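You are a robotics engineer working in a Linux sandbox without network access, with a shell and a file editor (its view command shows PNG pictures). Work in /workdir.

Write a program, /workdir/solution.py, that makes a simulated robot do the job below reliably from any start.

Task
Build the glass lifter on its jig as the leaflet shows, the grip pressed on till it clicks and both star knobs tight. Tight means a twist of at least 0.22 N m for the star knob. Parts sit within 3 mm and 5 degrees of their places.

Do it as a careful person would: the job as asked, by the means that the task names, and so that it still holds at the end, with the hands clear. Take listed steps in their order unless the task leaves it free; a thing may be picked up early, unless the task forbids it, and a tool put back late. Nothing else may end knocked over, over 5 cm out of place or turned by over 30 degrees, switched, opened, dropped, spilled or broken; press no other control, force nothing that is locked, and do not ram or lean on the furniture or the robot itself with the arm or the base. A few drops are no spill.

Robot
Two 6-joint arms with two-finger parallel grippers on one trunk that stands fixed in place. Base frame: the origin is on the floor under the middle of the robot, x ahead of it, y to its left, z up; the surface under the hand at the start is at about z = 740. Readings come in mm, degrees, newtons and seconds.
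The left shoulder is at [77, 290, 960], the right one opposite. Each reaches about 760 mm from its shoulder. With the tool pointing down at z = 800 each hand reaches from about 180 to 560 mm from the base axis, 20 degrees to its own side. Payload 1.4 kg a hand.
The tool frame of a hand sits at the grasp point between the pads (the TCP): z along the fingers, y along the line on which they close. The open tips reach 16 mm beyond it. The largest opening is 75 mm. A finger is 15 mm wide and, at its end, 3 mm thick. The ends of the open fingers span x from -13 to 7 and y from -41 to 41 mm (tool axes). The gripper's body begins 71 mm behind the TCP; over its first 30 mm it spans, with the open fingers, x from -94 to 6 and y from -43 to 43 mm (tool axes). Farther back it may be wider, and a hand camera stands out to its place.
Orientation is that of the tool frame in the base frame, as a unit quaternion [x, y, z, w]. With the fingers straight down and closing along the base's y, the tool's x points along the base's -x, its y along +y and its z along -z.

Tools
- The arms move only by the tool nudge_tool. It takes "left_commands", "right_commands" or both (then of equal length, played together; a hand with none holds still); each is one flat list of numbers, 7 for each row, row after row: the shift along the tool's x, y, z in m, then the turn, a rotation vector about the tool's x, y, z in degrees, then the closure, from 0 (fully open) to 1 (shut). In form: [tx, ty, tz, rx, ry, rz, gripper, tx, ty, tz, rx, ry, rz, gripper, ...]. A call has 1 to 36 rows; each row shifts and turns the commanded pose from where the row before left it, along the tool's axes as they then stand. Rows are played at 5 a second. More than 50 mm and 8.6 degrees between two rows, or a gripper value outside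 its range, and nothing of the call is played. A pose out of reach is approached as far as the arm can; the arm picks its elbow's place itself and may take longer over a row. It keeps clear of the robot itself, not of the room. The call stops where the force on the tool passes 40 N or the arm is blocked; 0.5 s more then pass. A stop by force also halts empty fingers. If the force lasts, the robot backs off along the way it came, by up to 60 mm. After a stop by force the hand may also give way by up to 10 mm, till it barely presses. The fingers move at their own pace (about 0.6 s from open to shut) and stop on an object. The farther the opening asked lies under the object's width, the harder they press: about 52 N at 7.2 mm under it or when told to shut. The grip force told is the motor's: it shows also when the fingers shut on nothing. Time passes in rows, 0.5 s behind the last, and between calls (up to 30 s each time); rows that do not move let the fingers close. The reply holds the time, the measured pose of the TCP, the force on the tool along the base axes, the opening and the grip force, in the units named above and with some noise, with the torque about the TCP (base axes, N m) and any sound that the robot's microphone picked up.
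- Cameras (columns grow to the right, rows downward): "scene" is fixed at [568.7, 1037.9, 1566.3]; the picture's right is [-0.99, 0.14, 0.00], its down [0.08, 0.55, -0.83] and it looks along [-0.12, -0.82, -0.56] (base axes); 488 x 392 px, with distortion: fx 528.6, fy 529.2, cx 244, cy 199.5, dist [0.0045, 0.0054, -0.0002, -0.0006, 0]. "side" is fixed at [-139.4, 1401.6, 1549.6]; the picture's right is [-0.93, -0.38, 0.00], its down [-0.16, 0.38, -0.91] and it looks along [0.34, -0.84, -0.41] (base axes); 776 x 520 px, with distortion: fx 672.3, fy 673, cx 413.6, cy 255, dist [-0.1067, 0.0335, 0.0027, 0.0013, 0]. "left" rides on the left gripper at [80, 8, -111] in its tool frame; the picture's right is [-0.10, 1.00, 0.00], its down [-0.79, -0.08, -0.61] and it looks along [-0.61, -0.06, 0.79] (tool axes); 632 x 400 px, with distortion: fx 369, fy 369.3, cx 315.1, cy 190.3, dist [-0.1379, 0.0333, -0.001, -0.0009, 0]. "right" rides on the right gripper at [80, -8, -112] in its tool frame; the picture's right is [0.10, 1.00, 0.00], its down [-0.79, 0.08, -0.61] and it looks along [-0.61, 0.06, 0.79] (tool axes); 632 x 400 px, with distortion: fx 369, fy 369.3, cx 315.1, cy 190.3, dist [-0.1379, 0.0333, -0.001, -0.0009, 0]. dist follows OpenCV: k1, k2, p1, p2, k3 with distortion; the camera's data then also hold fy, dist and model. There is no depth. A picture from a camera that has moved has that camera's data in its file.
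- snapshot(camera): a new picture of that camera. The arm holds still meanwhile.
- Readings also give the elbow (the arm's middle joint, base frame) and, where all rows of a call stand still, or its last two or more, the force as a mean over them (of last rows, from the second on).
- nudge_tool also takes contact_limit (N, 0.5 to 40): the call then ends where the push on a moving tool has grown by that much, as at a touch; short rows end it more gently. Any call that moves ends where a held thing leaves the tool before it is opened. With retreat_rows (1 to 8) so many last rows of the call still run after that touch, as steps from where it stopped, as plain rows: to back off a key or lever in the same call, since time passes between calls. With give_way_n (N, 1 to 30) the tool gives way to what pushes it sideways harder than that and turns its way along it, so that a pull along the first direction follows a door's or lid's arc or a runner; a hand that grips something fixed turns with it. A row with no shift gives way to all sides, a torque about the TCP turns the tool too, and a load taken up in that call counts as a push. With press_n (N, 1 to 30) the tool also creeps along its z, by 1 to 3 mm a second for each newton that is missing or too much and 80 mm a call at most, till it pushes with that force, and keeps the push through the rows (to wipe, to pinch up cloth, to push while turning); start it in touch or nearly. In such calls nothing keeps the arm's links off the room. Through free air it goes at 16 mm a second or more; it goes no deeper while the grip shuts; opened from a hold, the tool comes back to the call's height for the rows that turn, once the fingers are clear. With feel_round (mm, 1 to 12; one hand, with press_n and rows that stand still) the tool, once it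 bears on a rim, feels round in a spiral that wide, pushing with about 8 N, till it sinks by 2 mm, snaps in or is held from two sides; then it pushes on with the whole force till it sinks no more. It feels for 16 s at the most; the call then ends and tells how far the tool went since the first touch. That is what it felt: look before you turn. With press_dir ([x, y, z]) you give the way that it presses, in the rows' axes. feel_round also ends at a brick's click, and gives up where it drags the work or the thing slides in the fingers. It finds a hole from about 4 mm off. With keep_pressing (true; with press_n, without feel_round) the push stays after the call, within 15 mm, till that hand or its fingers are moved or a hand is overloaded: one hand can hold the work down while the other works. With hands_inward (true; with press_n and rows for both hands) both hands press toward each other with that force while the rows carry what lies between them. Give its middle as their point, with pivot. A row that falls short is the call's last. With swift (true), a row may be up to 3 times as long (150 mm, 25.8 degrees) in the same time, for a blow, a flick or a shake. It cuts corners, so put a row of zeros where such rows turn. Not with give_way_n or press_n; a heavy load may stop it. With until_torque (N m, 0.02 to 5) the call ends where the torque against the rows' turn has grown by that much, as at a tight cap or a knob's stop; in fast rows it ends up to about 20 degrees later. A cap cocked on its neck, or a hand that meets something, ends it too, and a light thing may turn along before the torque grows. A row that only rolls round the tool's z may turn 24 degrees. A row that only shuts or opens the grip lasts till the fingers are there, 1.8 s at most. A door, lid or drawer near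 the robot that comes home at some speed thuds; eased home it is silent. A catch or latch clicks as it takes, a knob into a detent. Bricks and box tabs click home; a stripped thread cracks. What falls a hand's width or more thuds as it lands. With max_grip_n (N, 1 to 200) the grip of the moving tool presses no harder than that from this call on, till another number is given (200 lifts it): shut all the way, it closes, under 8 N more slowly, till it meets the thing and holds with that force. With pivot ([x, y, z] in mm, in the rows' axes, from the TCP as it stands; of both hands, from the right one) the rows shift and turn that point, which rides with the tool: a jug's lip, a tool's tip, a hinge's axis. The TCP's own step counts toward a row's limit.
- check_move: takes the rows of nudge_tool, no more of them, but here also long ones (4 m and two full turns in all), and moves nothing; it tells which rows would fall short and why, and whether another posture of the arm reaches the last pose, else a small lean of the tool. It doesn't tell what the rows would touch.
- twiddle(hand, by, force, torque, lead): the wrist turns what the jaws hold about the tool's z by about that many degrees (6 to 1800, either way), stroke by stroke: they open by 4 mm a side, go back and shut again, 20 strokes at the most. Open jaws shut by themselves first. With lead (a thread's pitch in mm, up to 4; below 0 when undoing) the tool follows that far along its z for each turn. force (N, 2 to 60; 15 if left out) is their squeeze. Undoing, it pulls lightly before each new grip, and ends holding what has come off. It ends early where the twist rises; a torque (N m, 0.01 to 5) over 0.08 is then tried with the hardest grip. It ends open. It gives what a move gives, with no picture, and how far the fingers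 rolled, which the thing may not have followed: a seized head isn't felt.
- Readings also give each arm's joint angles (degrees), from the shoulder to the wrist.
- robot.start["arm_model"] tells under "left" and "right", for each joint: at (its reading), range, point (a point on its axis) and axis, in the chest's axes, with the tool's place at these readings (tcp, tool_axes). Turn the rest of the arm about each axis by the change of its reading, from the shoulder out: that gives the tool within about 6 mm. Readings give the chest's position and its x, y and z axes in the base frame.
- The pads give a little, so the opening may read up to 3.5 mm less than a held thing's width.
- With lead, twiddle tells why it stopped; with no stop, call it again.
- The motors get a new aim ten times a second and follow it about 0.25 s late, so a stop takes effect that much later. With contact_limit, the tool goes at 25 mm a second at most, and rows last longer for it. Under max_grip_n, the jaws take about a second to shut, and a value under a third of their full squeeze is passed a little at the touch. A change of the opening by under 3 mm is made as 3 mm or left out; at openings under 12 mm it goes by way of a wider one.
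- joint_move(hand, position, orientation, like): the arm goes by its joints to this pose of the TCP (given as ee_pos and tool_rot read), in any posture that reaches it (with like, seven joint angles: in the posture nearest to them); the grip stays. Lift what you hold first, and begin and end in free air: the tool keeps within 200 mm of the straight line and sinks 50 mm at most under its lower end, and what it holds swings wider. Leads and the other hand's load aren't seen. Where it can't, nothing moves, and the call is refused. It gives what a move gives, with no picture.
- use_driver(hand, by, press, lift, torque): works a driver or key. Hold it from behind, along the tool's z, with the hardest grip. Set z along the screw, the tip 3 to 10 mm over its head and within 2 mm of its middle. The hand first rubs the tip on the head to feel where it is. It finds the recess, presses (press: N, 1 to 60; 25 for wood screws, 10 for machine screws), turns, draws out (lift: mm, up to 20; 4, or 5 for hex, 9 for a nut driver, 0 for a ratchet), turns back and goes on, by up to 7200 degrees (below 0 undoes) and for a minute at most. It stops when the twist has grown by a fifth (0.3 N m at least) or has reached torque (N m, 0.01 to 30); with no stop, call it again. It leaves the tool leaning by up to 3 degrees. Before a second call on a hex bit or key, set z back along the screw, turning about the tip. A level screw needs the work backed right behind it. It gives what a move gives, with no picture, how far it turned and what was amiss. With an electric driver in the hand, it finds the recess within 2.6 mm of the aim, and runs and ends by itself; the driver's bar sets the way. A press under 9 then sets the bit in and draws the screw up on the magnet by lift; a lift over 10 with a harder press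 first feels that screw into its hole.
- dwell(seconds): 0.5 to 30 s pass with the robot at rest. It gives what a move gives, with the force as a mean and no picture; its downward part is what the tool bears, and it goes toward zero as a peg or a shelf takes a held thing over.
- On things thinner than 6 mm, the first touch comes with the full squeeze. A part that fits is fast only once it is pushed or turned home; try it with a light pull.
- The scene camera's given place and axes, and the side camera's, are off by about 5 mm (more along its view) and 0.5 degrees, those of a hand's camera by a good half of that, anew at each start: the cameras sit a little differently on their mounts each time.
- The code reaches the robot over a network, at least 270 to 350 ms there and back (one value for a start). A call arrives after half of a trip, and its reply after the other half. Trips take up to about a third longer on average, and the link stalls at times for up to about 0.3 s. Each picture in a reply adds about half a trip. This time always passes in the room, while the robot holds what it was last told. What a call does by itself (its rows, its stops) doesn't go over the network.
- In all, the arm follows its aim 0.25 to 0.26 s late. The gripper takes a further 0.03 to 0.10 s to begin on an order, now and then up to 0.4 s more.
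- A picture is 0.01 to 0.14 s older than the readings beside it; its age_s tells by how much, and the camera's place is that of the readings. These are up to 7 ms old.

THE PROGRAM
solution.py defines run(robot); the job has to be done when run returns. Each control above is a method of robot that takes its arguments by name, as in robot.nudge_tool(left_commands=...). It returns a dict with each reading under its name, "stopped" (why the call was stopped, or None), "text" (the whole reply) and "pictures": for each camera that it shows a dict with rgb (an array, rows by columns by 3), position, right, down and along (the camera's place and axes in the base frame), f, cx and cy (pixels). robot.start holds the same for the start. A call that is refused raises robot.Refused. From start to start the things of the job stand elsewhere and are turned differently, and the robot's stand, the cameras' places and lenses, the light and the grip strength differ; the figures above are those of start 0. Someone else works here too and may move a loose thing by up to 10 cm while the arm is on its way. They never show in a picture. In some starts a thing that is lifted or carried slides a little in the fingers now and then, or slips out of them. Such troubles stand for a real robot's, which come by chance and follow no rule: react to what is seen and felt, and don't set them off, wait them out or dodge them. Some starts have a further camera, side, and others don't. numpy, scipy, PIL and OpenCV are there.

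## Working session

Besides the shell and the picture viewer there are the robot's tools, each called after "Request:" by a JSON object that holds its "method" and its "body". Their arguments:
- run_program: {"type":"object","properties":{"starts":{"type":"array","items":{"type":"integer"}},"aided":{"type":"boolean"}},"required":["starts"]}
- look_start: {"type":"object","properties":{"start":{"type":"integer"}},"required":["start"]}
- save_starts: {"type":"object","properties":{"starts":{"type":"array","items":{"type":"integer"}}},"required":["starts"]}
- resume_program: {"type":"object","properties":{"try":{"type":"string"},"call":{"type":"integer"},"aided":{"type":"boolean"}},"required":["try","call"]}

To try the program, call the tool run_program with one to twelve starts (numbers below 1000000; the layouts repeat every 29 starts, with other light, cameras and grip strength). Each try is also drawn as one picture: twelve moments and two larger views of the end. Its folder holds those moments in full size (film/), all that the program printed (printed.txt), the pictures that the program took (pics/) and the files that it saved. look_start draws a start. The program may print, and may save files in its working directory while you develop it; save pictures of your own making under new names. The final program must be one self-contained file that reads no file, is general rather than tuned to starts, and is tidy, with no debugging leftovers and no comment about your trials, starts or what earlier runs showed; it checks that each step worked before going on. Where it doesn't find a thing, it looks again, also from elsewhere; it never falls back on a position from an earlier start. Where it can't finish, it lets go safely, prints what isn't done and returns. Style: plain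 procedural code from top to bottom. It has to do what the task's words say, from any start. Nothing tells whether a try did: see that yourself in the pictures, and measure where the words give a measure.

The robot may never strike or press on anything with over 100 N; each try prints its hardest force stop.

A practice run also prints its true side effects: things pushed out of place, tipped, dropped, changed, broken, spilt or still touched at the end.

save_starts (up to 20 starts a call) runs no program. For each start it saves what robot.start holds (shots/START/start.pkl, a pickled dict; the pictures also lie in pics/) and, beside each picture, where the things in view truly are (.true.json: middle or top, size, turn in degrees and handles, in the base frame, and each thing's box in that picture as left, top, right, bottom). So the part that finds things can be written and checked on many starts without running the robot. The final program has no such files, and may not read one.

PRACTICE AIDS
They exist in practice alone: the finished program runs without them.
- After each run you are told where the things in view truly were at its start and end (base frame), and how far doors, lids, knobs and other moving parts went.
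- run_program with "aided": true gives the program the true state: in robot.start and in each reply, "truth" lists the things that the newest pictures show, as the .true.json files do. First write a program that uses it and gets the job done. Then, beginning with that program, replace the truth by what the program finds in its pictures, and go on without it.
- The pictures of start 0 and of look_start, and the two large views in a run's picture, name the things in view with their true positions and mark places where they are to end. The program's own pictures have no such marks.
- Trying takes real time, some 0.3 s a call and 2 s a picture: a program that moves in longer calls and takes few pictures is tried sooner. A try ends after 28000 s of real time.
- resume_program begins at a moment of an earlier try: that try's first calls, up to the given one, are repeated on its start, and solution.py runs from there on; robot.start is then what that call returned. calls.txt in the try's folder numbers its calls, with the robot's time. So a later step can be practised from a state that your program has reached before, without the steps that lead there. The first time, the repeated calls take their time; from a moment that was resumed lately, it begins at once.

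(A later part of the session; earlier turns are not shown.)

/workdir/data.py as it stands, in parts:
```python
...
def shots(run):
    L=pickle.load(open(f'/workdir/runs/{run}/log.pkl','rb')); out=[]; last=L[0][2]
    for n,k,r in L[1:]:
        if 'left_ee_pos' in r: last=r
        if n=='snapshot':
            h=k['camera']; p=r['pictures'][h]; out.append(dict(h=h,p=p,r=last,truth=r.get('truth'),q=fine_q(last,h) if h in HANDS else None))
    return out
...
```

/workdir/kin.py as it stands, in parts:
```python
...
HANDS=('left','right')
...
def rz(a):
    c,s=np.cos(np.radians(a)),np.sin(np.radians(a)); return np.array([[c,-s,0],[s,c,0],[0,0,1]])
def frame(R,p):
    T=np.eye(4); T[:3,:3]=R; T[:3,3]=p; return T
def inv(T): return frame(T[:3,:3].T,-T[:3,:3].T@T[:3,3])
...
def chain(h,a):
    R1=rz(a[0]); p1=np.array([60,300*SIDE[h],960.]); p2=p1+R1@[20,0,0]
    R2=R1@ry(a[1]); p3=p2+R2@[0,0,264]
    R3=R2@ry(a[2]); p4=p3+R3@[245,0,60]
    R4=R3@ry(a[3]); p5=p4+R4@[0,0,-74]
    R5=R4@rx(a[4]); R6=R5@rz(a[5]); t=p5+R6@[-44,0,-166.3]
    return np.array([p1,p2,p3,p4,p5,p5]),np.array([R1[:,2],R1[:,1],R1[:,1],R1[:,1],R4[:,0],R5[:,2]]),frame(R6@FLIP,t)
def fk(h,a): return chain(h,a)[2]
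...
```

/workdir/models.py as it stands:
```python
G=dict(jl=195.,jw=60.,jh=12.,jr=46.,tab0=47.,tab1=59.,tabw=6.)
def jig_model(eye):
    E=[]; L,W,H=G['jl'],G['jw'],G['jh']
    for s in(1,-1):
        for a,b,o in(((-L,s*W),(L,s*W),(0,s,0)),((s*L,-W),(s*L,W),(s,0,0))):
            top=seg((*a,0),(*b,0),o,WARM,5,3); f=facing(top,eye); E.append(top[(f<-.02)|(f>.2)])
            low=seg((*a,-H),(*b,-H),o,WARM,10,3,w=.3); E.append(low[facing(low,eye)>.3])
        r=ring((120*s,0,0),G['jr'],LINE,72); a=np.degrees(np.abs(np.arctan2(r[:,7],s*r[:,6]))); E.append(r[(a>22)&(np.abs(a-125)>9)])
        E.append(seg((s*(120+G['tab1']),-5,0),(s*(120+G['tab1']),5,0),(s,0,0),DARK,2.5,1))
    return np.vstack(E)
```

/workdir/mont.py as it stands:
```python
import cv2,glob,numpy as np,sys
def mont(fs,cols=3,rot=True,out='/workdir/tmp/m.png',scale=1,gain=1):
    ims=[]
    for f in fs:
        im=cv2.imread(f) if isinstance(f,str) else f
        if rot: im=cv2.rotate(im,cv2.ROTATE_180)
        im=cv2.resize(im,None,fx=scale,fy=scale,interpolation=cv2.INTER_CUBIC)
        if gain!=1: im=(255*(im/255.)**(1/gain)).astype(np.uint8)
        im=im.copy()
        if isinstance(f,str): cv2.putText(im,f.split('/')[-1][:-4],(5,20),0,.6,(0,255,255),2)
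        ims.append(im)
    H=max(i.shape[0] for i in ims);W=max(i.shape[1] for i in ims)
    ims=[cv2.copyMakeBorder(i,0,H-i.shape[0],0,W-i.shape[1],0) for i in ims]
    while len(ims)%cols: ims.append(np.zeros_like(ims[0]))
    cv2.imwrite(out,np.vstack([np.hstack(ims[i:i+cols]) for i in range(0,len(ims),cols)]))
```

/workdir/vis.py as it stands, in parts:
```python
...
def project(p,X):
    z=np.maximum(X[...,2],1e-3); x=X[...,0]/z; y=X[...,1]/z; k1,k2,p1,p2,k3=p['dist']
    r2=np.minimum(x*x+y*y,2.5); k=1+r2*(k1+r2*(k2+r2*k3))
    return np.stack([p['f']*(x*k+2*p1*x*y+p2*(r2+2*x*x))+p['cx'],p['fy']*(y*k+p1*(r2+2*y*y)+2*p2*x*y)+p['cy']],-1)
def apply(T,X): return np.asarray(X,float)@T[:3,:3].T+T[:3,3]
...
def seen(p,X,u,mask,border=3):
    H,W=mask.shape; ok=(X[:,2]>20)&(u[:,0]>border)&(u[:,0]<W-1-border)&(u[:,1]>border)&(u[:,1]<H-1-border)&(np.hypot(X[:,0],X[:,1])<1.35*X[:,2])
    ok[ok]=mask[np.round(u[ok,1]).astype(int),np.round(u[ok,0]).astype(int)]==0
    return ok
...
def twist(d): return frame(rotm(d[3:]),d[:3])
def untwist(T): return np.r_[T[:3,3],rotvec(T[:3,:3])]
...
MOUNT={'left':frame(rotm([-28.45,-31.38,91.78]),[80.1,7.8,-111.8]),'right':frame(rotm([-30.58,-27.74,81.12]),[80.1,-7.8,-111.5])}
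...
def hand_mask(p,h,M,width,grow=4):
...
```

```bash
cd /workdir; sed -i 's/^G=dict(jl=195.,jw=60.,jh=12.,jr=46.,tab0=47.,tab1=59.,tabw=6.)/G=dict(jl=194.6,jw=59.68,jh=11.,jr=45.52,tab0=47.,tab1=59.,tabw=6.)/' models.py
cat > t3.py <<'EOF'
exec(open('data.py').read())
O=[o for o in pickle.load(open('tmp/jigobs.pkl','rb')) if o['score']>.85 and o['count']>100]
JIG={1:(393,-16),5:(459,-121),10:(453,-79),12:(463,-86),15:(449,-127),0:(508,-41)}
def grav(h,q):
    P,A,T=chain(h,q)
    com=[(P[1]+P[2])/2,(P[2]+P[3])/2,(P[3]+P[4])/2,P[4],apply(T,[-35,0,-100])]; mass=[1.4,1.0,.45,.35,.8]
    return np.array([sum(m*np.cross(c-P[j],[0,0,-9.81])@A[j] for c,m in list(zip(com,mass))[max(j-1,0):])/1000 for j in range(6)])
for st in JIG:
    for h in HANDS:
        os=[o for o in O if o['st']==st and o['h']==h]; prev=None
        for o in os:
            o['g']=grav(h,o['q']); o['dir']=np.sign(o['q']-prev) if prev is not None else np.zeros(6); prev=o['q']
            o['M']=inv(fk(h,o['q']))@o['C']
def run(st,terms,show=False,links=False,sig=3):
    Os=[o for o in O if o['st']==st]
    n=12+6*len(terms); N=4+2*n
    x=np.zeros(N); prior=np.r_[100,100,1,100,np.tile([3]*6+[3,3,3,.5,.5,.5]+[sig]*(n-12),2)]
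    for it in range(6):
        Jg=frame(rz(90+x[3]),np.array([*JIG[st],751.5])+x[:3]); A=np.diag(1/prior**2); b=-x/prior**2; E=[]; DQ=[]
        for o in Os:
            k=4 if o['h']=='left' else 4+n; a=x[k:k+n]
            F=[np.ones(6)]+[f(o) for f in terms]
            dq=a[:6]+sum(a[12+6*i:18+6*i]*F[i+1] for i in range(len(terms)))
            P,Ax,T=chain(o['h'],o['q']+dq); C=T@o['M']@twist(a[6:12])
            e=untwist(inv(C)@Jg@inv(o['T']))   # measured camera in model camera frame
            Rt=C[:3,:3].T; Jq=np.vstack([Rt@(np.radians(1)*np.cross(Ax,C[:3,3]-P).T),Rt@Ax.T])
            Cm=(Jg@inv(o['T']))[:3,3]
            J=np.zeros((6,N)); J[:,k:k+6]=Jq; J[:,k+6:k+12]=np.eye(6)
            for i in range(len(terms)): J[:,k+12+6*i:k+18+6*i]=Jq*F[i+1]
            J[:3,:3]=-Rt; J[:3,3]=-Rt@np.cross([0,0,np.radians(1)],Cm-Jg[:3,3]); J[3:,3]=-Rt[:,2]
            W=np.diag(1/np.array([.5,.5,.5,.1,.1,.1])**2); W=W/(1+e@W@e/30)
            A+=J.T@W@J; b+=J.T@W@e; E.append(e); DQ.append(np.linalg.solve(Jq,e)); o['res']=DQ[-1]; o['e']=e
        x+=np.linalg.solve(A,b)
    E=np.array(E)
    print(st,'rms',np.sqrt((E**2).mean(0)),'med',np.median(np.abs(E),0),'jig',x[:4])
    if show:
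        for a in(x[4:4+n],x[4+n:]): print('   ',*a.reshape(-1,6))
    return x
if __name__=='__main__':
  for st in JIG:
    run(st,[],1); run(st,[lambda o:o['g']],1); run(st,[lambda o:o['g'],lambda o:o['dir']],1); run(st,[lambda o:o['g'],lambda o:o['dir'],lambda o:np.tanh(o['g']/.05)*[0,0,0,1,1,1]],1); print()
EOF
time python t3.py
```

```text
1 rms [1.42 1.24 0.81 0.24 0.23 0.21] med [0.81 0.83 0.44 0.16 0.15 0.16] jig [ 13.17 -12.05  -0.31   0.54]
    [ 0.4  -0.27  1.19 -1.05  0.1   0.15] [-0.32 -0.07  1.91  0.22  0.01  0.15]
    [ 0.68 -0.27  0.7  -1.93 -0.56 -0.05] [ 2.42 -1.63  0.71 -0.17  0.13 -0.17]
1 rms [1.37 1.09 0.83 0.19 0.21 0.2 ] med [0.74 0.66 0.5  0.14 0.14 0.13] jig [ 12.52 -11.8   -0.03   0.61]
    [ 0.38 -1.13 -0.31 -0.88  0.07  0.22] [-0.43 -0.97  2.77  0.21  0.05  0.17] [0.   0.06 0.3  0.66 0.58 1.17]
    [ 0.75 -0.81  0.24 -1.7  -0.59 -0.09] [ 2.45 -2.37  1.42 -0.2   0.18 -0.16] [0.   0.04 0.07 0.69 0.57 6.26]
1 rms [1.16 0.82 0.69 0.16 0.18 0.16] med [0.5  0.37 0.36 0.08 0.08 0.1 ] jig [ 14.47 -11.69   0.44   0.65]
    [ 0.51 -0.8  -1.05 -0.72  0.11  0.16] [-0.38 -0.63  2.07  0.2   0.04  0.16] [ 0.    0.07  0.35  0.55  0.09 -0.32] [-0.17 -0.06 -0.   -0.04 -0.12 -0.11]
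    [ 0.63 -0.44 -1.19 -1.5  -0.57  0.1 ] [ 2.42 -2.2   0.93 -0.23  0.17 -0.14] [0.   0.05 0.24 0.25 0.21 3.04] [-0.19 -0.07 -0.03 -0.14 -0.08 -0.07]
1 rms [1.14 0.81 0.69 0.16 0.19 0.16] med [0.51 0.37 0.29 0.08 0.08 0.1 ] jig [ 14.51 -11.64   0.35   0.65]
    [ 0.51 -0.75 -1.12 -0.75  0.1   0.15] [-0.34 -0.6   2.04  0.2   0.06  0.17] [ 0.    0.06  0.36  0.18 -0.29  0.09] [-0.17 -0.06  0.   -0.03 -0.12 -0.11] [ 0.    0.    0.    0.13  0.05 -0.01]
    [ 0.63 -0.42 -1.19 -1.52 -0.59  0.1 ] [ 2.44 -2.23  0.93 -0.2   0.18 -0.13] [ 0.    0.04  0.24  0.24 -0.78  0.09] [-0.19 -0.07 -0.03 -0.14 -0.06 -0.07] [0.   0.   0.   0.   0.16 0.22]

5 rms [1.05 1.05 1.12 0.23 0.18 0.23] med [0.61 0.68 0.81 0.16 0.11 0.12] jig [  1.48 -15.29   1.11  -1.23]
    [ 0.06 -0.42  0.29 -2.5  -1.68 -0.26] [ 1.25  1.11 -2.13 -0.03  0.4   0.17]
    [-2.39 -0.77  1.16 -1.24  3.16 -0.45] [-0.41 -1.44 -0.05  0.26  0.09  0.11]
5 rms [0.93 0.89 1.   0.18 0.19 0.19] med [0.57 0.52 0.69 0.12 0.12 0.13] jig [  0.37 -14.18   2.21  -1.08]
    [ 0.05 -2.05  0.1  -2.4  -1.67 -0.08] [ 1.13 -0.46 -1.04 -0.17  0.4   0.24] [0.   0.1  0.07 0.84 1.44 3.92]
    [-2.24 -1.49  0.7  -0.84  3.16 -0.45] [-0.26 -2.62  0.91  0.22  0.08  0.09] [0.   0.05 0.04 1.01 0.46 0.61]
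5 rms [0.88 0.72 0.78 0.16 0.15 0.18] med [0.53 0.54 0.49 0.1  0.09 0.1 ] jig [  1.24 -14.51   2.83  -1.14]
    [ 0.02 -1.67 -0.79 -2.27 -1.68 -0.13] [ 1.1   0.45 -2.14 -0.17  0.37  0.24] [0.   0.1  0.16 0.69 1.47 1.49] [-0.16 -0.08 -0.04 -0.07 -0.06 -0.09]
    [-2.29 -1.28  0.17 -0.86  3.17 -0.45] [-0.12 -1.79  0.06  0.2   0.06  0.07] [ 0.    0.05  0.11  0.89  0.08 -0.52] [-0.14 -0.11 -0.14 -0.1  -0.1  -0.01]
5 rms [0.87 0.72 0.76 0.14 0.16 0.18] med [0.54 0.53 0.53 0.09 0.09 0.09] jig [  1.26 -14.37   2.88  -1.14]
    [ 0.03 -1.69 -0.85 -2.09 -1.68 -0.14] [ 1.13  0.44 -2.15 -0.17  0.38  0.24] [0.   0.1  0.18 0.74 0.96 0.02] [-0.16 -0.08 -0.05 -0.08 -0.07 -0.09] [ 0.    0.    0.   -0.2   0.07  0.15]
    [-2.27 -1.27  0.41 -0.85  3.15 -0.46] [-0.12 -1.79  0.07  0.21  0.07  0.08] [ 0.    0.05  0.06  0.64 -1.88 -0.03] [-0.14 -0.1  -0.13 -0.11 -0.09 -0.  ] [ 0.    0.    0.    0.09  0.27 -0.03]

10 rms [1.14 1.32 1.1  0.24 0.22 0.18] med [0.75 0.79 0.72 0.18 0.13 0.13] jig [ 4.08 -6.45 -0.89 -0.32]
    [ 0.26  0.02  0.61 -1.25 -1.53  1.25] [-2.5  -0.51  3.6  -0.09 -0.13  0.14]
    [-0.2   0.09  0.34 -0.3  -1.31  2.51] [ 0.48 -2.94 -2.29 -0.31 -0.03 -0.13]
10 rms [1.09 1.22 1.03 0.2  0.22 0.18] med [0.68 0.69 0.65 0.16 0.12 0.13] jig [ 3.61 -6.14 -0.55 -0.3 ]
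    [ 0.28 -0.67  0.15 -1.19 -1.61  1.23] [-2.57 -1.7   4.67 -0.13 -0.07  0.15] [0.   0.04 0.08 0.8  1.02 3.06]
    [-0.14 -0.42 -1.57 -0.15 -1.31  2.48] [ 0.53 -3.55 -1.77 -0.3  -0.04 -0.15] [ 0.    0.04  0.35  0.6  -0.31  3.46]
10 rms [0.88 1.08 0.75 0.18 0.17 0.16] med [0.62 0.53 0.53 0.12 0.11 0.12] jig [ 4.46 -6.14 -0.23 -0.31]
    [ 0.33 -0.38 -0.54 -1.14 -1.59  1.21] [-2.38 -1.16  3.72 -0.13 -0.08  0.17] [0.   0.04 0.17 0.64 0.45 1.61] [-0.15 -0.06 -0.05 -0.06 -0.13 -0.06]
    [-0.15 -0.33 -2.13 -0.21 -1.33  2.47] [ 0.46 -2.74 -2.68 -0.36 -0.04 -0.14] [ 0.    0.06  0.43  0.48 -0.47  3.58] [-0.17 -0.16 -0.02 -0.03 -0.09 -0.08]
10 rms [0.87 1.09 0.74 0.16 0.16 0.16] med [0.59 0.49 0.52 0.11 0.12 0.12] jig [ 4.52 -6.12 -0.27 -0.31]
    [ 0.34 -0.38 -0.48 -1.39 -1.6   1.2 ] [-2.37 -1.24  3.76 -0.13 -0.08  0.17] [ 0.    0.04  0.15  0.45 -0.01  0.06] [-0.15 -0.06 -0.05 -0.08 -0.13 -0.06] [0.   0.   0.   0.34 0.06 0.14]
    [-0.15 -0.3  -2.13 -0.22 -1.33  2.47] [ 0.46 -2.75 -2.68 -0.35 -0.04 -0.14] [ 0.    0.06  0.43  0.42 -2.46 -0.32] [-0.17 -0.16 -0.02 -0.03 -0.1  -0.07] [0.   0.   0.   0.02 0.23 0.33]

12 rms [1.07 0.85 0.98 0.22 0.22 0.23] med [0.57 0.52 0.5  0.15 0.12 0.15] jig [-11.14  -3.18  -1.41  -0.9 ]
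    [-0.66 -0.14  0.54 -1.27 -1.25 -2.07] [ 2.41  0.81  2.29 -0.2  -0.06 -0.06]
    [-0.37 -0.53  1.11  0.12 -1.57  2.79] [ 1.64 -3.03  5.55  0.03  0.   -0.32]
12 rms [0.95 0.77 0.96 0.16 0.21 0.2 ] med [0.62 0.5  0.6  0.11 0.11 0.13] jig [-12.25  -2.41  -0.05  -0.83]
    [-0.68 -1.32 -0.77 -1.04 -1.22 -1.95] [ 2.4  -0.47  3.21 -0.22 -0.08 -0.1 ] [0.   0.07 0.25 0.76 0.6  7.93]
    [-0.24 -1.3   0.46  0.48 -1.57  2.73] [ 1.89 -3.88  6.34  0.    0.   -0.34] [0.   0.06 0.08 0.77 0.47 2.84]
12 rms [0.88 0.65 0.6  0.13 0.13 0.17] med [0.53 0.39 0.47 0.08 0.08 0.13] jig [-11.12  -2.48   0.9   -0.84]
    [-0.64 -1.07 -1.47 -1.02 -1.2  -2.01] [ 2.69  0.92  2.07 -0.18 -0.1  -0.13] [ 0.    0.07  0.33  0.57 -0.04  5.13] [-0.16 -0.03  0.01 -0.04 -0.15 -0.06]
    [-0.25 -1.02 -0.58  0.48 -1.61  2.73] [ 1.8  -2.75  4.94 -0.09 -0.04 -0.37] [ 0.    0.07  0.23  0.5  -0.17 -2.  ] [-0.18 -0.13 -0.06 -0.11 -0.15 -0.07]
12 rms [0.88 0.64 0.6  0.12 0.13 0.17] med [0.53 0.38 0.43 0.08 0.08 0.14] jig [-11.11  -2.36   0.74  -0.84]
    [-0.63 -1.03 -1.28 -1.02 -1.22 -2.  ] [ 2.75  0.83  2.07 -0.19 -0.09 -0.12] [ 0.    0.07  0.3   0.35 -1.15 -0.06] [-0.16 -0.02  0.03 -0.03 -0.15 -0.06] [0.   0.   0.   0.1  0.14 0.39]
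    [-0.23 -1.02 -0.32  0.44 -1.6   2.71] [ 1.76 -2.8   4.99 -0.08 -0.06 -0.39] [0.   0.07 0.19 0.31 0.51 0.06] [-0.19 -0.13 -0.06 -0.12 -0.15 -0.07] [ 0.    0.    0.    0.1  -0.09 -0.16]

15 rms [1.16 1.04 1.09 0.25 0.2  0.19] med [0.69 0.66 0.7  0.17 0.11 0.14] jig [ 0.38 -7.8  -0.79 -0.55]
    [-1.17  0.1   0.61 -0.39  1.14 -2.62] [-5.56 -0.64  0.22 -0.07  0.01  0.54]
    [-0.12 -0.08  0.75  0.78 -1.22  2.43] [-1.15 -0.66  2.39 -0.09 -0.06 -0.07]
15 rms [1.16 1.03 1.1  0.21 0.18 0.19] med [0.58 0.58 0.77 0.13 0.11 0.14] jig [ 0.7  -7.33 -1.09 -0.47]
    [-1.11 -0.04 -1.2  -0.34  1.12 -2.6 ] [-5.63 -1.5   1.   -0.13  0.01  0.54] [0.   0.01 0.32 0.36 1.32 1.62]
    [-0.08 -0.02  0.28  0.88 -1.25  2.47] [-1.08 -1.16  2.96 -0.11 -0.06 -0.05] [ 0.    0.    0.05  0.58 -0.66  5.02]
15 rms [0.81 0.83 0.71 0.18 0.12 0.16] med [0.53 0.63 0.42 0.09 0.07 0.13] jig [ 1.21 -6.88 -0.52 -0.37]
    [-1.09 -0.61 -1.07 -0.24  1.13 -2.55] [-5.71 -1.41  0.77 -0.16  0.03  0.54] [0.   0.06 0.28 0.4  0.89 0.44] [-0.2  -0.11  0.02  0.01 -0.12 -0.1 ]
    [-0.07 -0.13 -0.64  1.07 -1.29  2.53] [-1.08 -1.14  2.89 -0.15 -0.03 -0.02] [ 0.    0.03  0.17  0.61 -1.17  5.47] [-0.14 -0.06  0.01 -0.09 -0.17 -0.06]
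15 rms [0.79 0.83 0.71 0.17 0.12 0.16] med [0.54 0.62 0.39 0.09 0.07 0.13] jig [ 1.18 -6.9  -0.59 -0.38]
    [-1.09 -0.61 -1.05 -0.36  1.13 -2.55] [-5.71 -1.47  0.81 -0.16  0.03  0.54] [0.   0.06 0.27 0.38 1.86 0.08] [-0.2  -0.11  0.02  0.01 -0.12 -0.1 ] [ 0.    0.    0.    0.13 -0.11  0.03]
    [-0.07 -0.15 -0.48  1.08 -1.3   2.52] [-1.08 -1.21  2.94 -0.15 -0.03 -0.02] [ 0.    0.03  0.14  0.5  -1.44 -0.08] [-0.14 -0.06  0.01 -0.1  -0.17 -0.06] [0.   0.   0.   0.03 0.04 0.5 ]

0 rms [1.06 0.97 0.93 0.22 0.17 0.14] med [0.82 0.75 0.65 0.15 0.11 0.09] jig [-0.75  2.27 -0.01 -0.94]
    [ 0.03 -0.45  0.92 -2.03 -1.16  4.77] [ 1.92 -5.61  4.17 -0.21  0.26 -0.05]
    [-1.27 -0.19  0.56  0.18  0.27 -0.37] [-1.15  2.84 -2.45 -0.17  0.02  0.11]
0 rms [0.96 0.88 0.86 0.16 0.17 0.13] med [0.71 0.63 0.56 0.11 0.12 0.09] jig [-1.24  2.32  0.89 -0.94]
    [ 0.01 -1.45 -0.4  -1.92 -1.19  4.77] [ 2.01 -6.6   5.19 -0.24  0.29 -0.05] [0.   0.07 0.22 0.81 0.11 2.24]
    [-1.25 -0.72 -0.14  0.24  0.24 -0.4 ] [-1.01  2.27 -1.9  -0.24  0.03  0.12] [0.   0.04 0.11 0.97 0.34 5.49]
0 rms [0.63 0.79 0.6  0.14 0.12 0.1 ] med [0.45 0.42 0.41 0.1  0.07 0.06] jig [-0.33  2.4   1.52 -0.88]
    [ 0.07 -1.03 -1.28 -2.07 -1.19  4.76] [ 1.68 -4.76  3.69 -0.23  0.3  -0.07] [ 0.    0.06  0.38  0.59 -0.25  0.77] [-0.14 -0.11 -0.09 -0.05 -0.11 -0.06]
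    [-1.27 -0.68 -0.62  0.26  0.22 -0.33] [-1.35  3.02 -2.92 -0.22  0.05  0.13] [ 0.    0.06  0.15  0.78 -0.21  3.22] [-0.17 -0.11 -0.04 -0.08 -0.11 -0.09]
0 rms [0.62 0.79 0.6  0.14 0.12 0.1 ] med [0.41 0.41 0.4  0.09 0.06 0.06] jig [-0.33  2.33  1.44 -0.88]
    [ 0.06 -1.02 -1.37 -2.01 -1.19  4.77] [ 1.68 -4.79  3.69 -0.22  0.3  -0.07] [ 0.    0.06  0.39  0.62 -0.78  0.04] [-0.14 -0.11 -0.09 -0.05 -0.1  -0.06] [ 0.    0.    0.   -0.1   0.07  0.05]
    [-1.27 -0.68 -0.55  0.22  0.22 -0.33] [-1.34  2.95 -2.91 -0.21  0.05  0.13] [ 0.    0.06  0.14  0.73 -0.57  0.06] [-0.17 -0.11 -0.03 -0.07 -0.1  -0.08] [0.   0.   0.   0.06 0.06 0.28]

real	0m3.570s
user	0m3.471s
sys	0m0.107s
```

```bash
cd /workdir; ls runs/003_start1/pics | head -130 | tr '\n' ' '; ls runs/003_start1; python -c "
from mont import mont
import glob
f=lambda n:glob.glob(f'runs/003_start1/pics/{n:03d}_*.png')[0]
mont([f(n) for n in (38,44,70,102,77,31,108,114)],cols=2,scale=1.3,gain=1.3)"
```

```text
000_left.json 000_left.png 000_right.json 000_right.png 000_scene.json 000_scene.png 000_side.json 000_side.png 005_left.json 005_left.png 008_left.json 008_left.png 012_left.json 012_left.png 015_left.json 015_left.png 019_left.json 019_left.png 023_left.json 023_left.png 027_left.json 027_left.png 031_left.json 031_left.png 038_left.json 038_left.png 044_left.json 044_left.png 051_left.json 051_left.png 057_left.json 057_left.png 064_left.json 064_left.png 070_left.json 070_left.png 077_left.json 077_left.png 084_right.json 084_right.png 090_right.json 090_right.png 096_right.json 096_right.png 102_right.json 102_right.png 108_right.json 108_right.png 114_right.json 114_right.png calls.txt
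film
film.png
log.pkl
pics
printed.txt
solution.py
```

View /workdir/tmp/m.png

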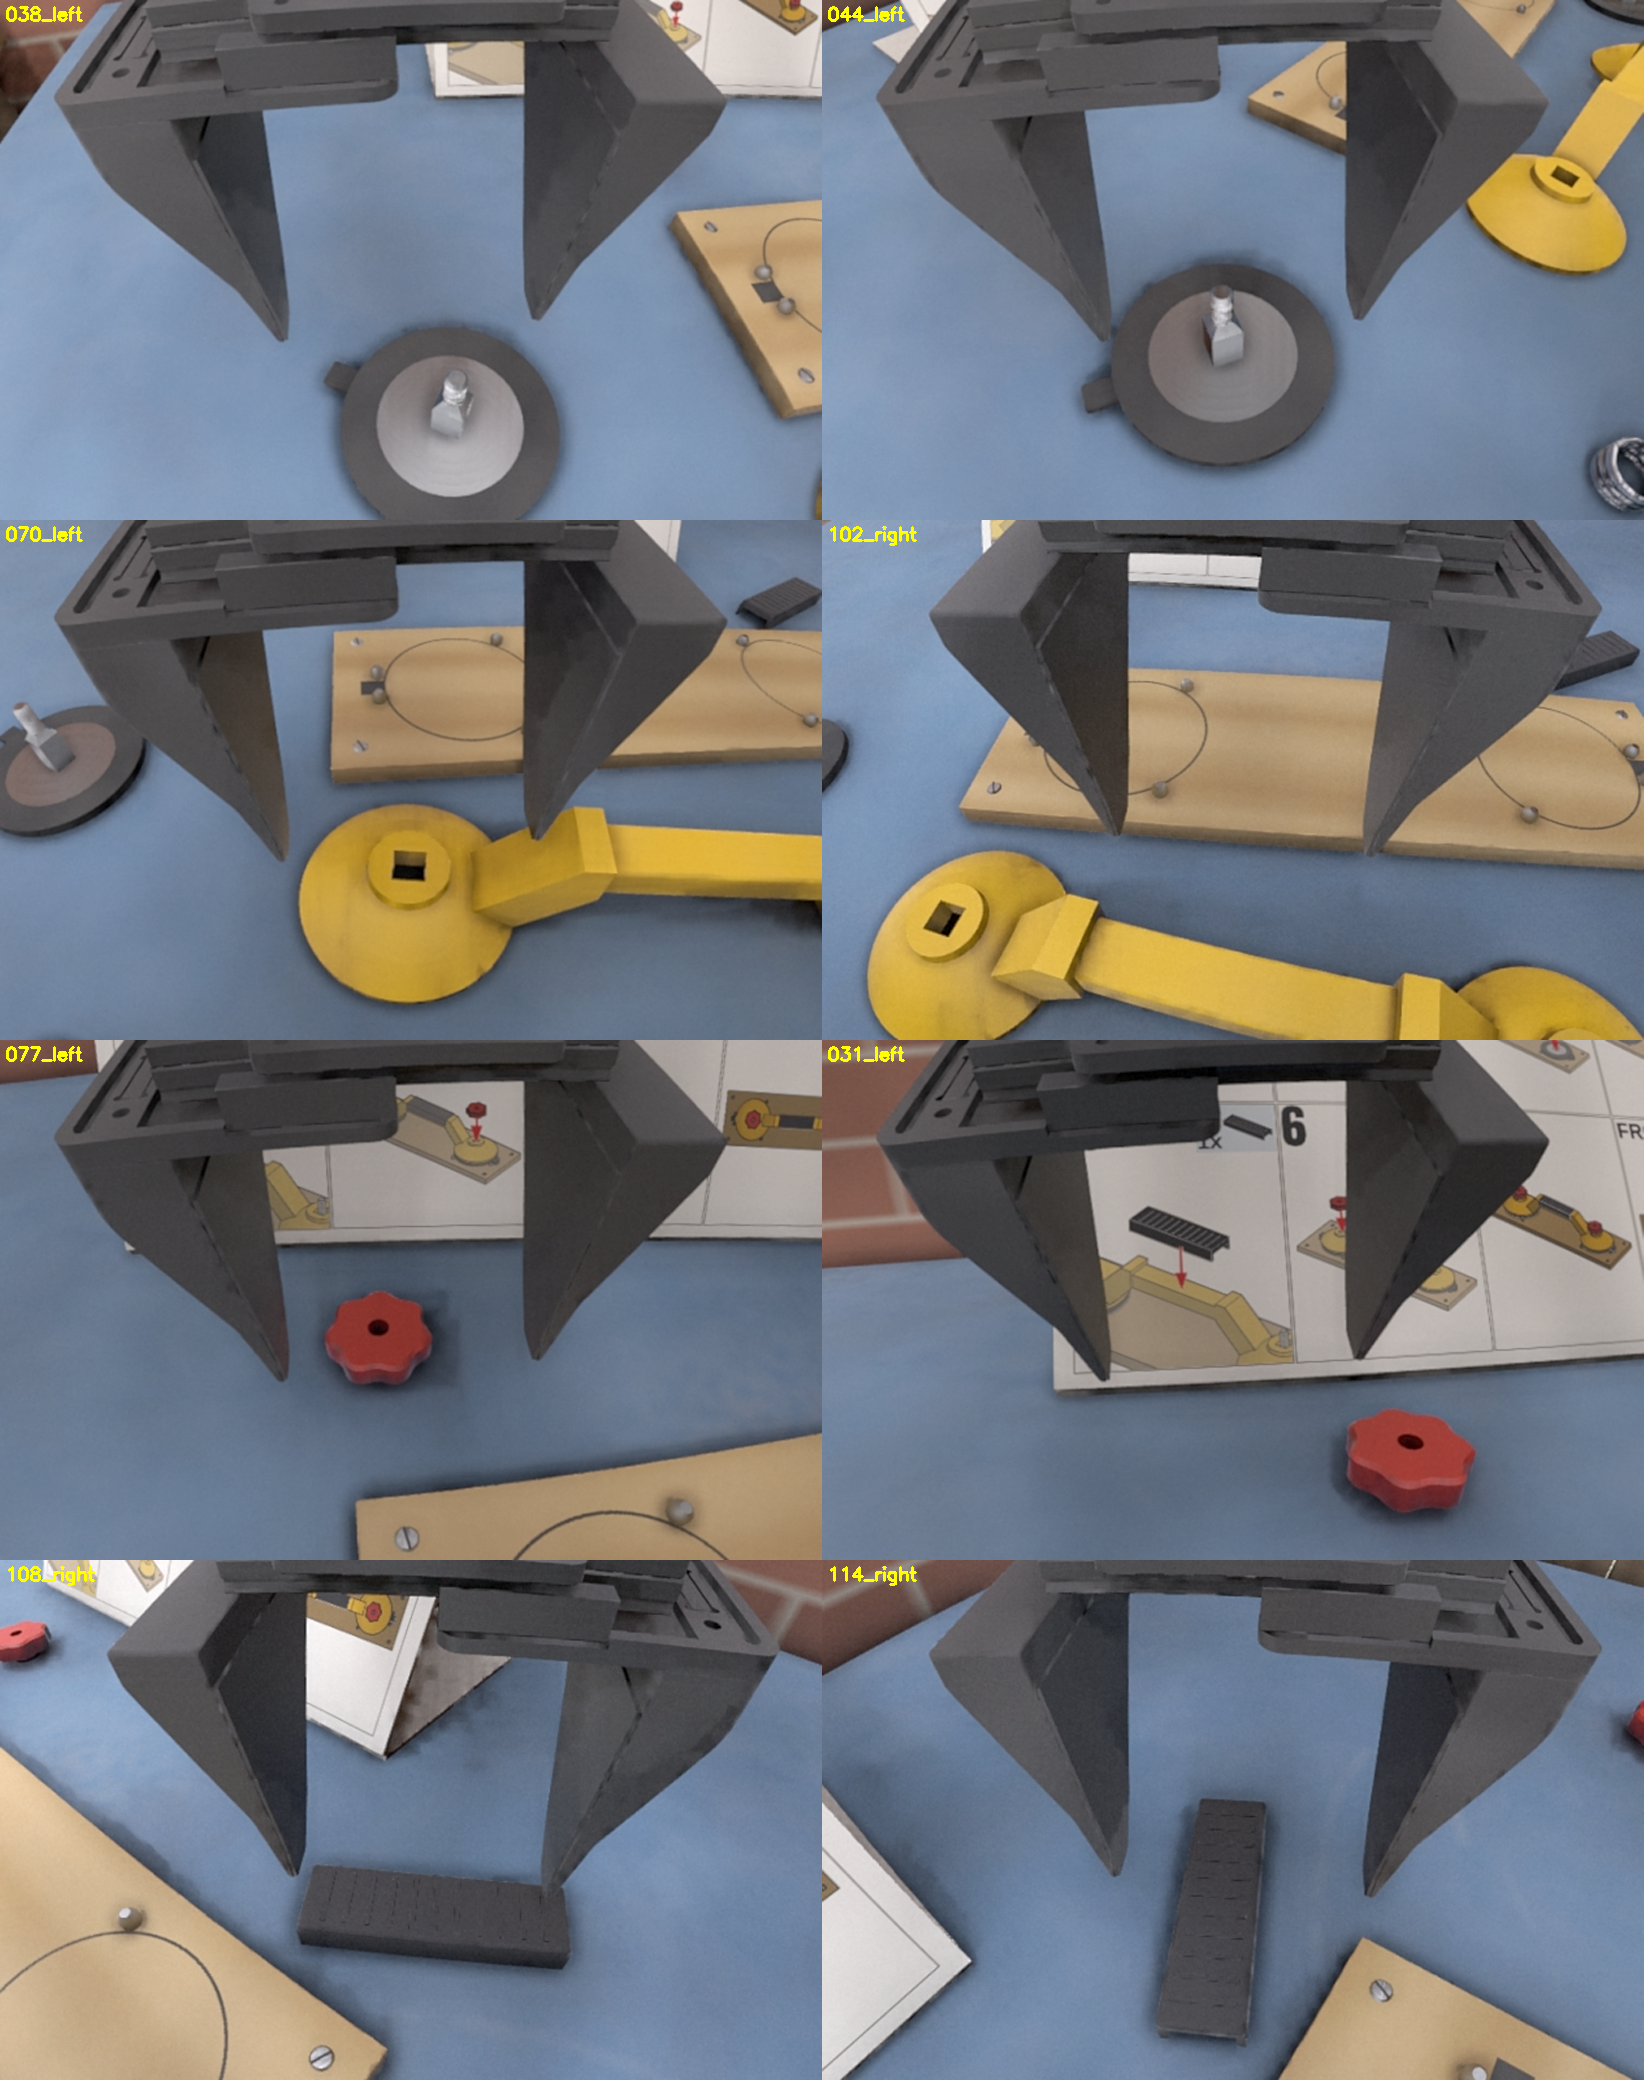

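```bash
cd /workdir; ls shots/0 shots/0/pics; python - <<'EOF'
import json,glob,numpy as np
print(open(glob.glob('shots/0/pics/*scene.true.json')[0]).read()[:900])
EOF
```

```text
shots/0:
pics
start.pkl

shots/0/pics:
000_left.json
000_left.png
000_left.true.json
000_right.json
000_right.png
000_right.true.json
000_scene.json
000_scene.png
000_scene.true.json
000_side.json
000_side.png
000_side.true.json
{"time_s": 0.0, "things": [{"name": "suction pad", "centre": [486.0, 279.0, 763.0], "size": [103.0, 90.0, 47.0], "yaw": 152.0, "tilt": 0, "foot_top_z": [740.0, 787.0], "box": [206, 304, 255, 337]}, {"name": "coil spring", "centre": [663.0, -29.0, 747.0], "size": [25.0, 25.0, 14.0], "yaw": 39.0, "tilt": 0, "foot_top_z": [740.0, 754.0], "box": [141, 232, 152, 241]}, {"name": "suction pad", "centre": [426.0, -283.0, 763.0], "size": [103.0, 90.0, 47.0], "yaw": -28.0, "tilt": 0, "foot_top_z": [740.0, 787.0], "box": [212, 166, 246, 188]}, {"name": "coil spring", "centre": [581.0, -114.0, 747.0], "size": [25.0, 25.0, 14.0], "yaw": 134.0, "tilt": 0, "foot_top_z": [740.0, 754.0], "box": [173, 210, 182, 219]}, {"name": "lifter body", "centre": [362.0, -1.0, 766.0], "size": [332.0, 92.0, 52.0], "yaw": -95.0, "tilt": 0, "foot_top_z": [740.0, 792.0], "box": [245, 197, 290, 280]}, {"name": "handle gri
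```

```bash
cd /workdir; cat > truth.py <<'EOF'
import json,glob,numpy as np
def truth(s):
    out=[]
    for f in glob.glob(f'/workdir/shots/{s}/pics/*.true.json'):
        for t in json.load(open(f))['things']:
            if not any(o['name']==t['name'] and np.hypot(*(np.array(o['centre'])-t['centre'])[:2])<5 for o in out): out.append(t)
    return sorted(out,key=lambda t:t['name'])
EOF
python - <<'EOF'
from truth import *
for s in range(20):
    o=''
    for t in truth(s):
        c=t['centre']; n=t['name'].split()[-1]
        if n in('pot',): continue
        dl,dr=np.hypot(c[0]-60,c[1]-300),np.hypot(c[0]-60,c[1]+300); d=min(dl,dr); b=np.degrees(np.arctan2(c[1]-(300 if dl<dr else -300),c[0]-60))
        o+=f"{n[:4]}({c[0]:.0f},{c[1]:.0f}) "+('' if n=='leaflet' else f"{'L' if dl<dr else 'R'}{d:.0f}")+(f" rel{(t['yaw']-b+90)%180-90:.0f}" if n=='grip' else f" y{t['yaw']:.0f}" if n in('pad','body','leaflet') else '')+' | '
    print(s,o)
EOF
```

```text
0 spri(663,-29) R661 | spri(581,-114) R553 | grip(637,-402) R586 rel77 | body(362,-1) R425 y-95 | knob(606,180) L559 | knob(481,-453) R448 | pad(486,279) L427 y152 | pad(426,-283) R366 y-28 | 
1 spri(212,264) L156 | spri(272,-393) R232 | grip(516,-210) R465 rel-73 | leaf(690,65)  y-94 | body(263,14) L351 y-99 | knob(531,153) L493 | knob(370,-429) R336 | pad(370,319) L311 y58 | pad(288,-269) R230 y2 | 
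2 spri(508,-67) R505 | spri(504,-427) R462 | grip(429,-647) R507 rel45 | leaf(691,-219)  y-92 | body(252,-152) R242 y-85 | knob(443,148) L412 | knob(513,-262) R455 | pad(283,141) L274 y-110 | pad(269,-454) R260 y-91 | 
3 spri(682,354) L624 | spri(389,-360) R334 | grip(607,-237) R551 rel76 | body(346,10) L407 y-87 | knob(591,245) L534 | knob(528,-410) R481 | pad(502,418) L457 y-76 | pad(426,-229) R373 y-11 | 
4 spri(597,110) L570 | spri(550,-147) R513 | grip(435,-439) R400 rel26 | body(301,1) L384 y-84 | knob(514,320) L454 | knob(518,-318) R458 | pad(323,336) L265 y-139 | pad(324,-245) R270 y-84 | 
5 spri(534,307) L474 | spri(480,-370) R426 | grip(387,-514) R391 rel88 | body(316,-105) R322 y-85 | knob(473,188) L428 | knob(578,-356) R521 | pad(351,194) L310 y135 | pad(283,-368) R233 y-22 | 
6 spri(263,99) L286 | spri(539,-130) R508 | grip(484,-583) R510 rel-76 | leaf(718,-222)  y-99 | body(312,-196) R273 y-96 | knob(481,334) L422 | knob(455,-364) R400 | pad(566,168) L523 y-37 | pad(319,-504) R330 y2 | 
7 spri(665,51) L654 | spri(427,-219) R376 | grip(654,-378) R599 rel-82 | body(401,-17) R443 y-89 | knob(568,313) L508 | knob(362,-307) R302 | pad(437,325) L378 y6 | pad(529,-378) R475 y130 | 
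8 spri(546,285) L486 | spri(479,-493) R461 | grip(491,-366) R436 rel-63 | leaf(728,-70)  y-89 | body(317,-43) R363 y-88 | knob(396,166) L362 | knob(577,-262) R518 | pad(316,276) L257 y47 | pad(336,-334) R278 y152 | 
9 spri(389,149) L362 | spri(413,-381) R362 | grip(473,-312) R413 rel82 | leaf(611,-128)  y-91 | body(270,-148) R259 y-91 | knob(338,235) L285 | knob(506,-439) R467 | pad(558,256) L500 y-26 | pad(264,-448) R252 y-58 | 
10 spri(566,73) L555 | spri(337,-282) R278 | grip(641,-349) R583 rel-36 | body(310,-54) R351 y-95 | knob(456,171) L416 | knob(434,-537) R443 | pad(320,242) L266 y-34 | pad(325,-383) R278 y154 | 
11 spri(532,191) L484 | spri(659,-401) R607 | grip(575,-348) R517 rel62 | body(367,-80) R378 y-90 | knob(630,322) L570 | knob(456,-427) R416 | pad(378,249) L322 y175 | pad(321,-450) R301 y-142 | 
12 spri(429,193) L384 | spri(402,-357) R347 | grip(540,-460) R506 rel27 | leaf(697,23)  y-91 | body(296,8) L375 y111 | knob(571,358) L514 | knob(616,-234) R560 | pad(341,263) L283 y-172 | pad(295,-366) R244 y178 | 
13 spri(551,84) L536 | spri(526,-173) R483 | grip(472,-438) R434 rel-15 | leaf(702,-49)  y-94 | body(261,-101) R283 y96 | knob(497,-23) R517 | knob(414,-570) R445 | pad(322,203) L279 y62 | pad(284,-413) R251 y-164 | 
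14 spri(324,110) L325 | spri(589,-376) R534 | grip(687,-516) R663 rel-34 | body(367,-98) R367 y-95 | knob(670,296) L610 | knob(509,-480) R484 | pad(433,220) L381 y138 | pad(366,-343) R309 y-100 | 
15 spri(568,-50) R566 | spri(584,-314) R524 | grip(459,-402) R412 rel-70 | body(312,-85) R331 y-85 | knob(564,245) L507 | knob(371,-389) R323 | pad(372,185) L333 y174 | pad(335,-498) R339 y-102 | 
16 spri(495,193) L448 | spri(352,-458) R332 | grip(771,-378) R715 rel33 | body(350,-121) R341 y-92 | knob(647,263) L588 | knob(676,-484) R643 | pad(417,344) L360 y179 | pad(429,-367) R375 y90 | 
17 spri(618,278) L558 | spri(441,-218) R390 | grip(654,-359) R597 rel-70 | body(354,30) L399 y-82 | knob(691,310) L631 | knob(536,-245) R479 | pad(380,363) L326 y79 | pad(462,-421) R420 y40 | 
18 spri(623,201) L572 | spri(609,-183) R561 | grip(703,-460) R663 rel71 | body(364,-146) R341 y-96 | knob(479,328) L420 | knob(543,-498) R522 | pad(407,160) L374 y-129 | pad(379,-426) R343 y-137 | 
19 spri(556,159) L516 | spri(359,-399) R315 | grip(448,-509) R441 rel-33 | body(387,-62) R404 y-88 | knob(601,291) L541 | knob(657,-129) R621 | pad(454,238) L399 y11 | pad(500,-378) R447 y-92 | 
```

```bash
cd /workdir; cat > t4.py <<'EOF'
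exec(open('t3.py').read().split("if __name__")[0])
# calibrated world camera poses for all pictures of run 006
out=[]
for st in JIG:
    x=run(st,[lambda o:o['g'],lambda o:o['dir']]); Jg=frame(rz(90+x[3]),np.array([*JIG[st],751.5])+x[:3]); Jg[2,3]=751.5
    os=[o for o in O if o['st']==st]
    for s in shots(f'006_start{st}'):
        o=[o for o in os if o['h']==s['h'] and np.abs(o['q']-s['q']).max()<1e-6]
        if o: out.append(dict(st=st,h=s['h'],p=s['p'],w=s['r'][s['h']+'_width'],C=Jg@inv(o[0]['T']),J=Jg,truth=s['truth'],q=s['q'],H=o[0]['H']))
pickle.dump(out,open('tmp/views.pkl','wb')); print(len(out))
for v in out[::40]: print(v['st'],[(t['name'],t['centre'],t['yaw']) for t in v['truth']][:3])
EOF
python t4.py
cat > crops.py <<'EOF'
exec(open('data.py').read())
V=pickle.load(open('tmp/views.pkl','rb'))
def look(v,c,half,size=400):
    """virtual upright camera aimed at c"""
    e=v['C'][:3,3]; z=c-e; d=np.linalg.norm(z); z=z/d; x=np.cross(z,[0,0,1]); x/=np.linalg.norm(x); y=np.cross(z,x)
    a=np.linspace(-half,half,size); X=c+a[None,:,None]*x+a[:,None,None]*y
    uv=project(v['p'],apply(inv(v['C']),X)).astype(np.float32)
    return cv2.remap(v['p']['rgb'][...,::-1],uv[...,0],uv[...,1],cv2.INTER_CUBIC)
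def best(name,off=(0,0,0),n=8,key=lambda el,d:d+el*4):
    L=[]
    for v in V:
        m=hand_mask(v['p'],v['h'],MOUNT[v['h']],v['w'],20)
        for t in (v['truth'] if name!='jig' else [dict(name='jig',centre=v['J'][:3,3],yaw=np.degrees(np.arctan2(v['J'][1,0],v['J'][0,0])))]):
            if name in t['name']:
                c=np.array(t['centre'])+rz(t['yaw'])@off; X=apply(inv(v['C']),c[None]); u=project(v['p'],X)
                if seen(v['p'],X,u,m,35)[0]:
                    d=v['C'][:3,3]-c; L.append((key(np.degrees(np.arcsin(d[2]/np.linalg.norm(d))),np.linalg.norm(d)),v,c))
    L.sort(key=lambda l:l[0]); return L[:n]
if __name__=='__main__':
    ims=[look(v,c,45) for _,v,c in best('pad',n=4)]+[look(v,c,25) for _,v,c in best('knob',n=4)]+[look(v,c,20) for _,v,c in best('spring',n=4)]+[look(v,c,60) for _,v,c in best('grip',n=4)]+[look(v,c,25) for _,v,c in best('jig',(168,0,0),n=4)]
    mont(ims,4,False,gain=1.4)
EOF
python crops.py
```

```text
1 rms [1.16 0.82 0.69 0.16 0.18 0.16] med [0.5  0.37 0.36 0.08 0.08 0.1 ] jig [ 14.47 -11.69   0.44   0.65]
5 rms [0.88 0.72 0.78 0.16 0.15 0.18] med [0.53 0.54 0.49 0.1  0.09 0.1 ] jig [  1.24 -14.51   2.83  -1.14]
10 rms [0.88 1.08 0.75 0.18 0.17 0.16] med [0.62 0.53 0.53 0.12 0.11 0.12] jig [ 4.46 -6.14 -0.23 -0.31]
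12 rms [0.88 0.65 0.6  0.13 0.13 0.17] med [0.53 0.39 0.47 0.08 0.08 0.13] jig [-11.12  -2.48   0.9   -0.84]
15 rms [0.81 0.83 0.71 0.18 0.12 0.16] med [0.53 0.63 0.42 0.09 0.07 0.13] jig [ 1.21 -6.88 -0.52 -0.37]
0 rms [0.63 0.79 0.6  0.14 0.12 0.1 ] med [0.45 0.42 0.41 0.1  0.07 0.06] jig [-0.33  2.4   1.52 -0.88]
407
1 [('suction pad', [370.0, 319.0, 763.0], 58.0), ('coil spring', [212.0, 264.0, 747.0], -41.0), ('suction pad', [288.0, -269.0, 763.0], 2.0)]
1 [('suction pad', [370.0, 319.0, 763.0], 58.0), ('coil spring', [212.0, 264.0, 747.0], -41.0), ('suction pad', [288.0, -269.0, 763.0], 2.0)]
5 [('suction pad', [351.0, 194.0, 763.0], 135.0), ('coil spring', [534.0, 307.0, 747.0], -175.0), ('suction pad', [283.0, -368.0, 763.0], -22.0)]
5 [('suction pad', [351.0, 194.0, 763.0], 135.0), ('coil spring', [534.0, 307.0, 747.0], -175.0), ('suction pad', [283.0, -368.0, 763.0], -22.0)]
10 [('suction pad', [320.0, 242.0, 763.0], -34.0), ('coil spring', [566.0, 73.0, 747.0], 112.0), ('suction pad', [325.0, -383.0, 763.0], 154.0)]
10 [('suction pad', [320.0, 242.0, 763.0], -34.0), ('coil spring', [566.0, 73.0, 747.0], 112.0), ('suction pad', [325.0, -383.0, 763.0], 154.0)]
12 [('suction pad', [341.0, 263.0, 763.0], -172.0), ('coil spring', [429.0, 193.0, 747.0], -74.0), ('suction pad', [295.0, -366.0, 763.0], 178.0)]
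15 [('suction pad', [372.0, 185.0, 763.0], 174.0), ('coil spring', [568.0, -50.0, 747.0], 178.0), ('suction pad', [335.0, -498.0, 763.0], -102.0)]
15 [('suction pad', [372.0, 185.0, 763.0], 174.0), ('coil spring', [568.0, -50.0, 747.0], 178.0), ('suction pad', [335.0, -498.0, 763.0], -102.0)]
0 [('suction pad', [486.0, 279.0, 763.0], 152.0), ('coil spring', [663.0, -29.0, 747.0], 39.0), ('suction pad', [426.0, -283.0, 763.0], -28.0)]
0 [('suction pad', [486.0, 279.0, 763.0], 152.0), ('coil spring', [663.0, -29.0, 747.0], 39.0), ('suction pad', [426.0, -283.0, 763.0], -28.0)]
```

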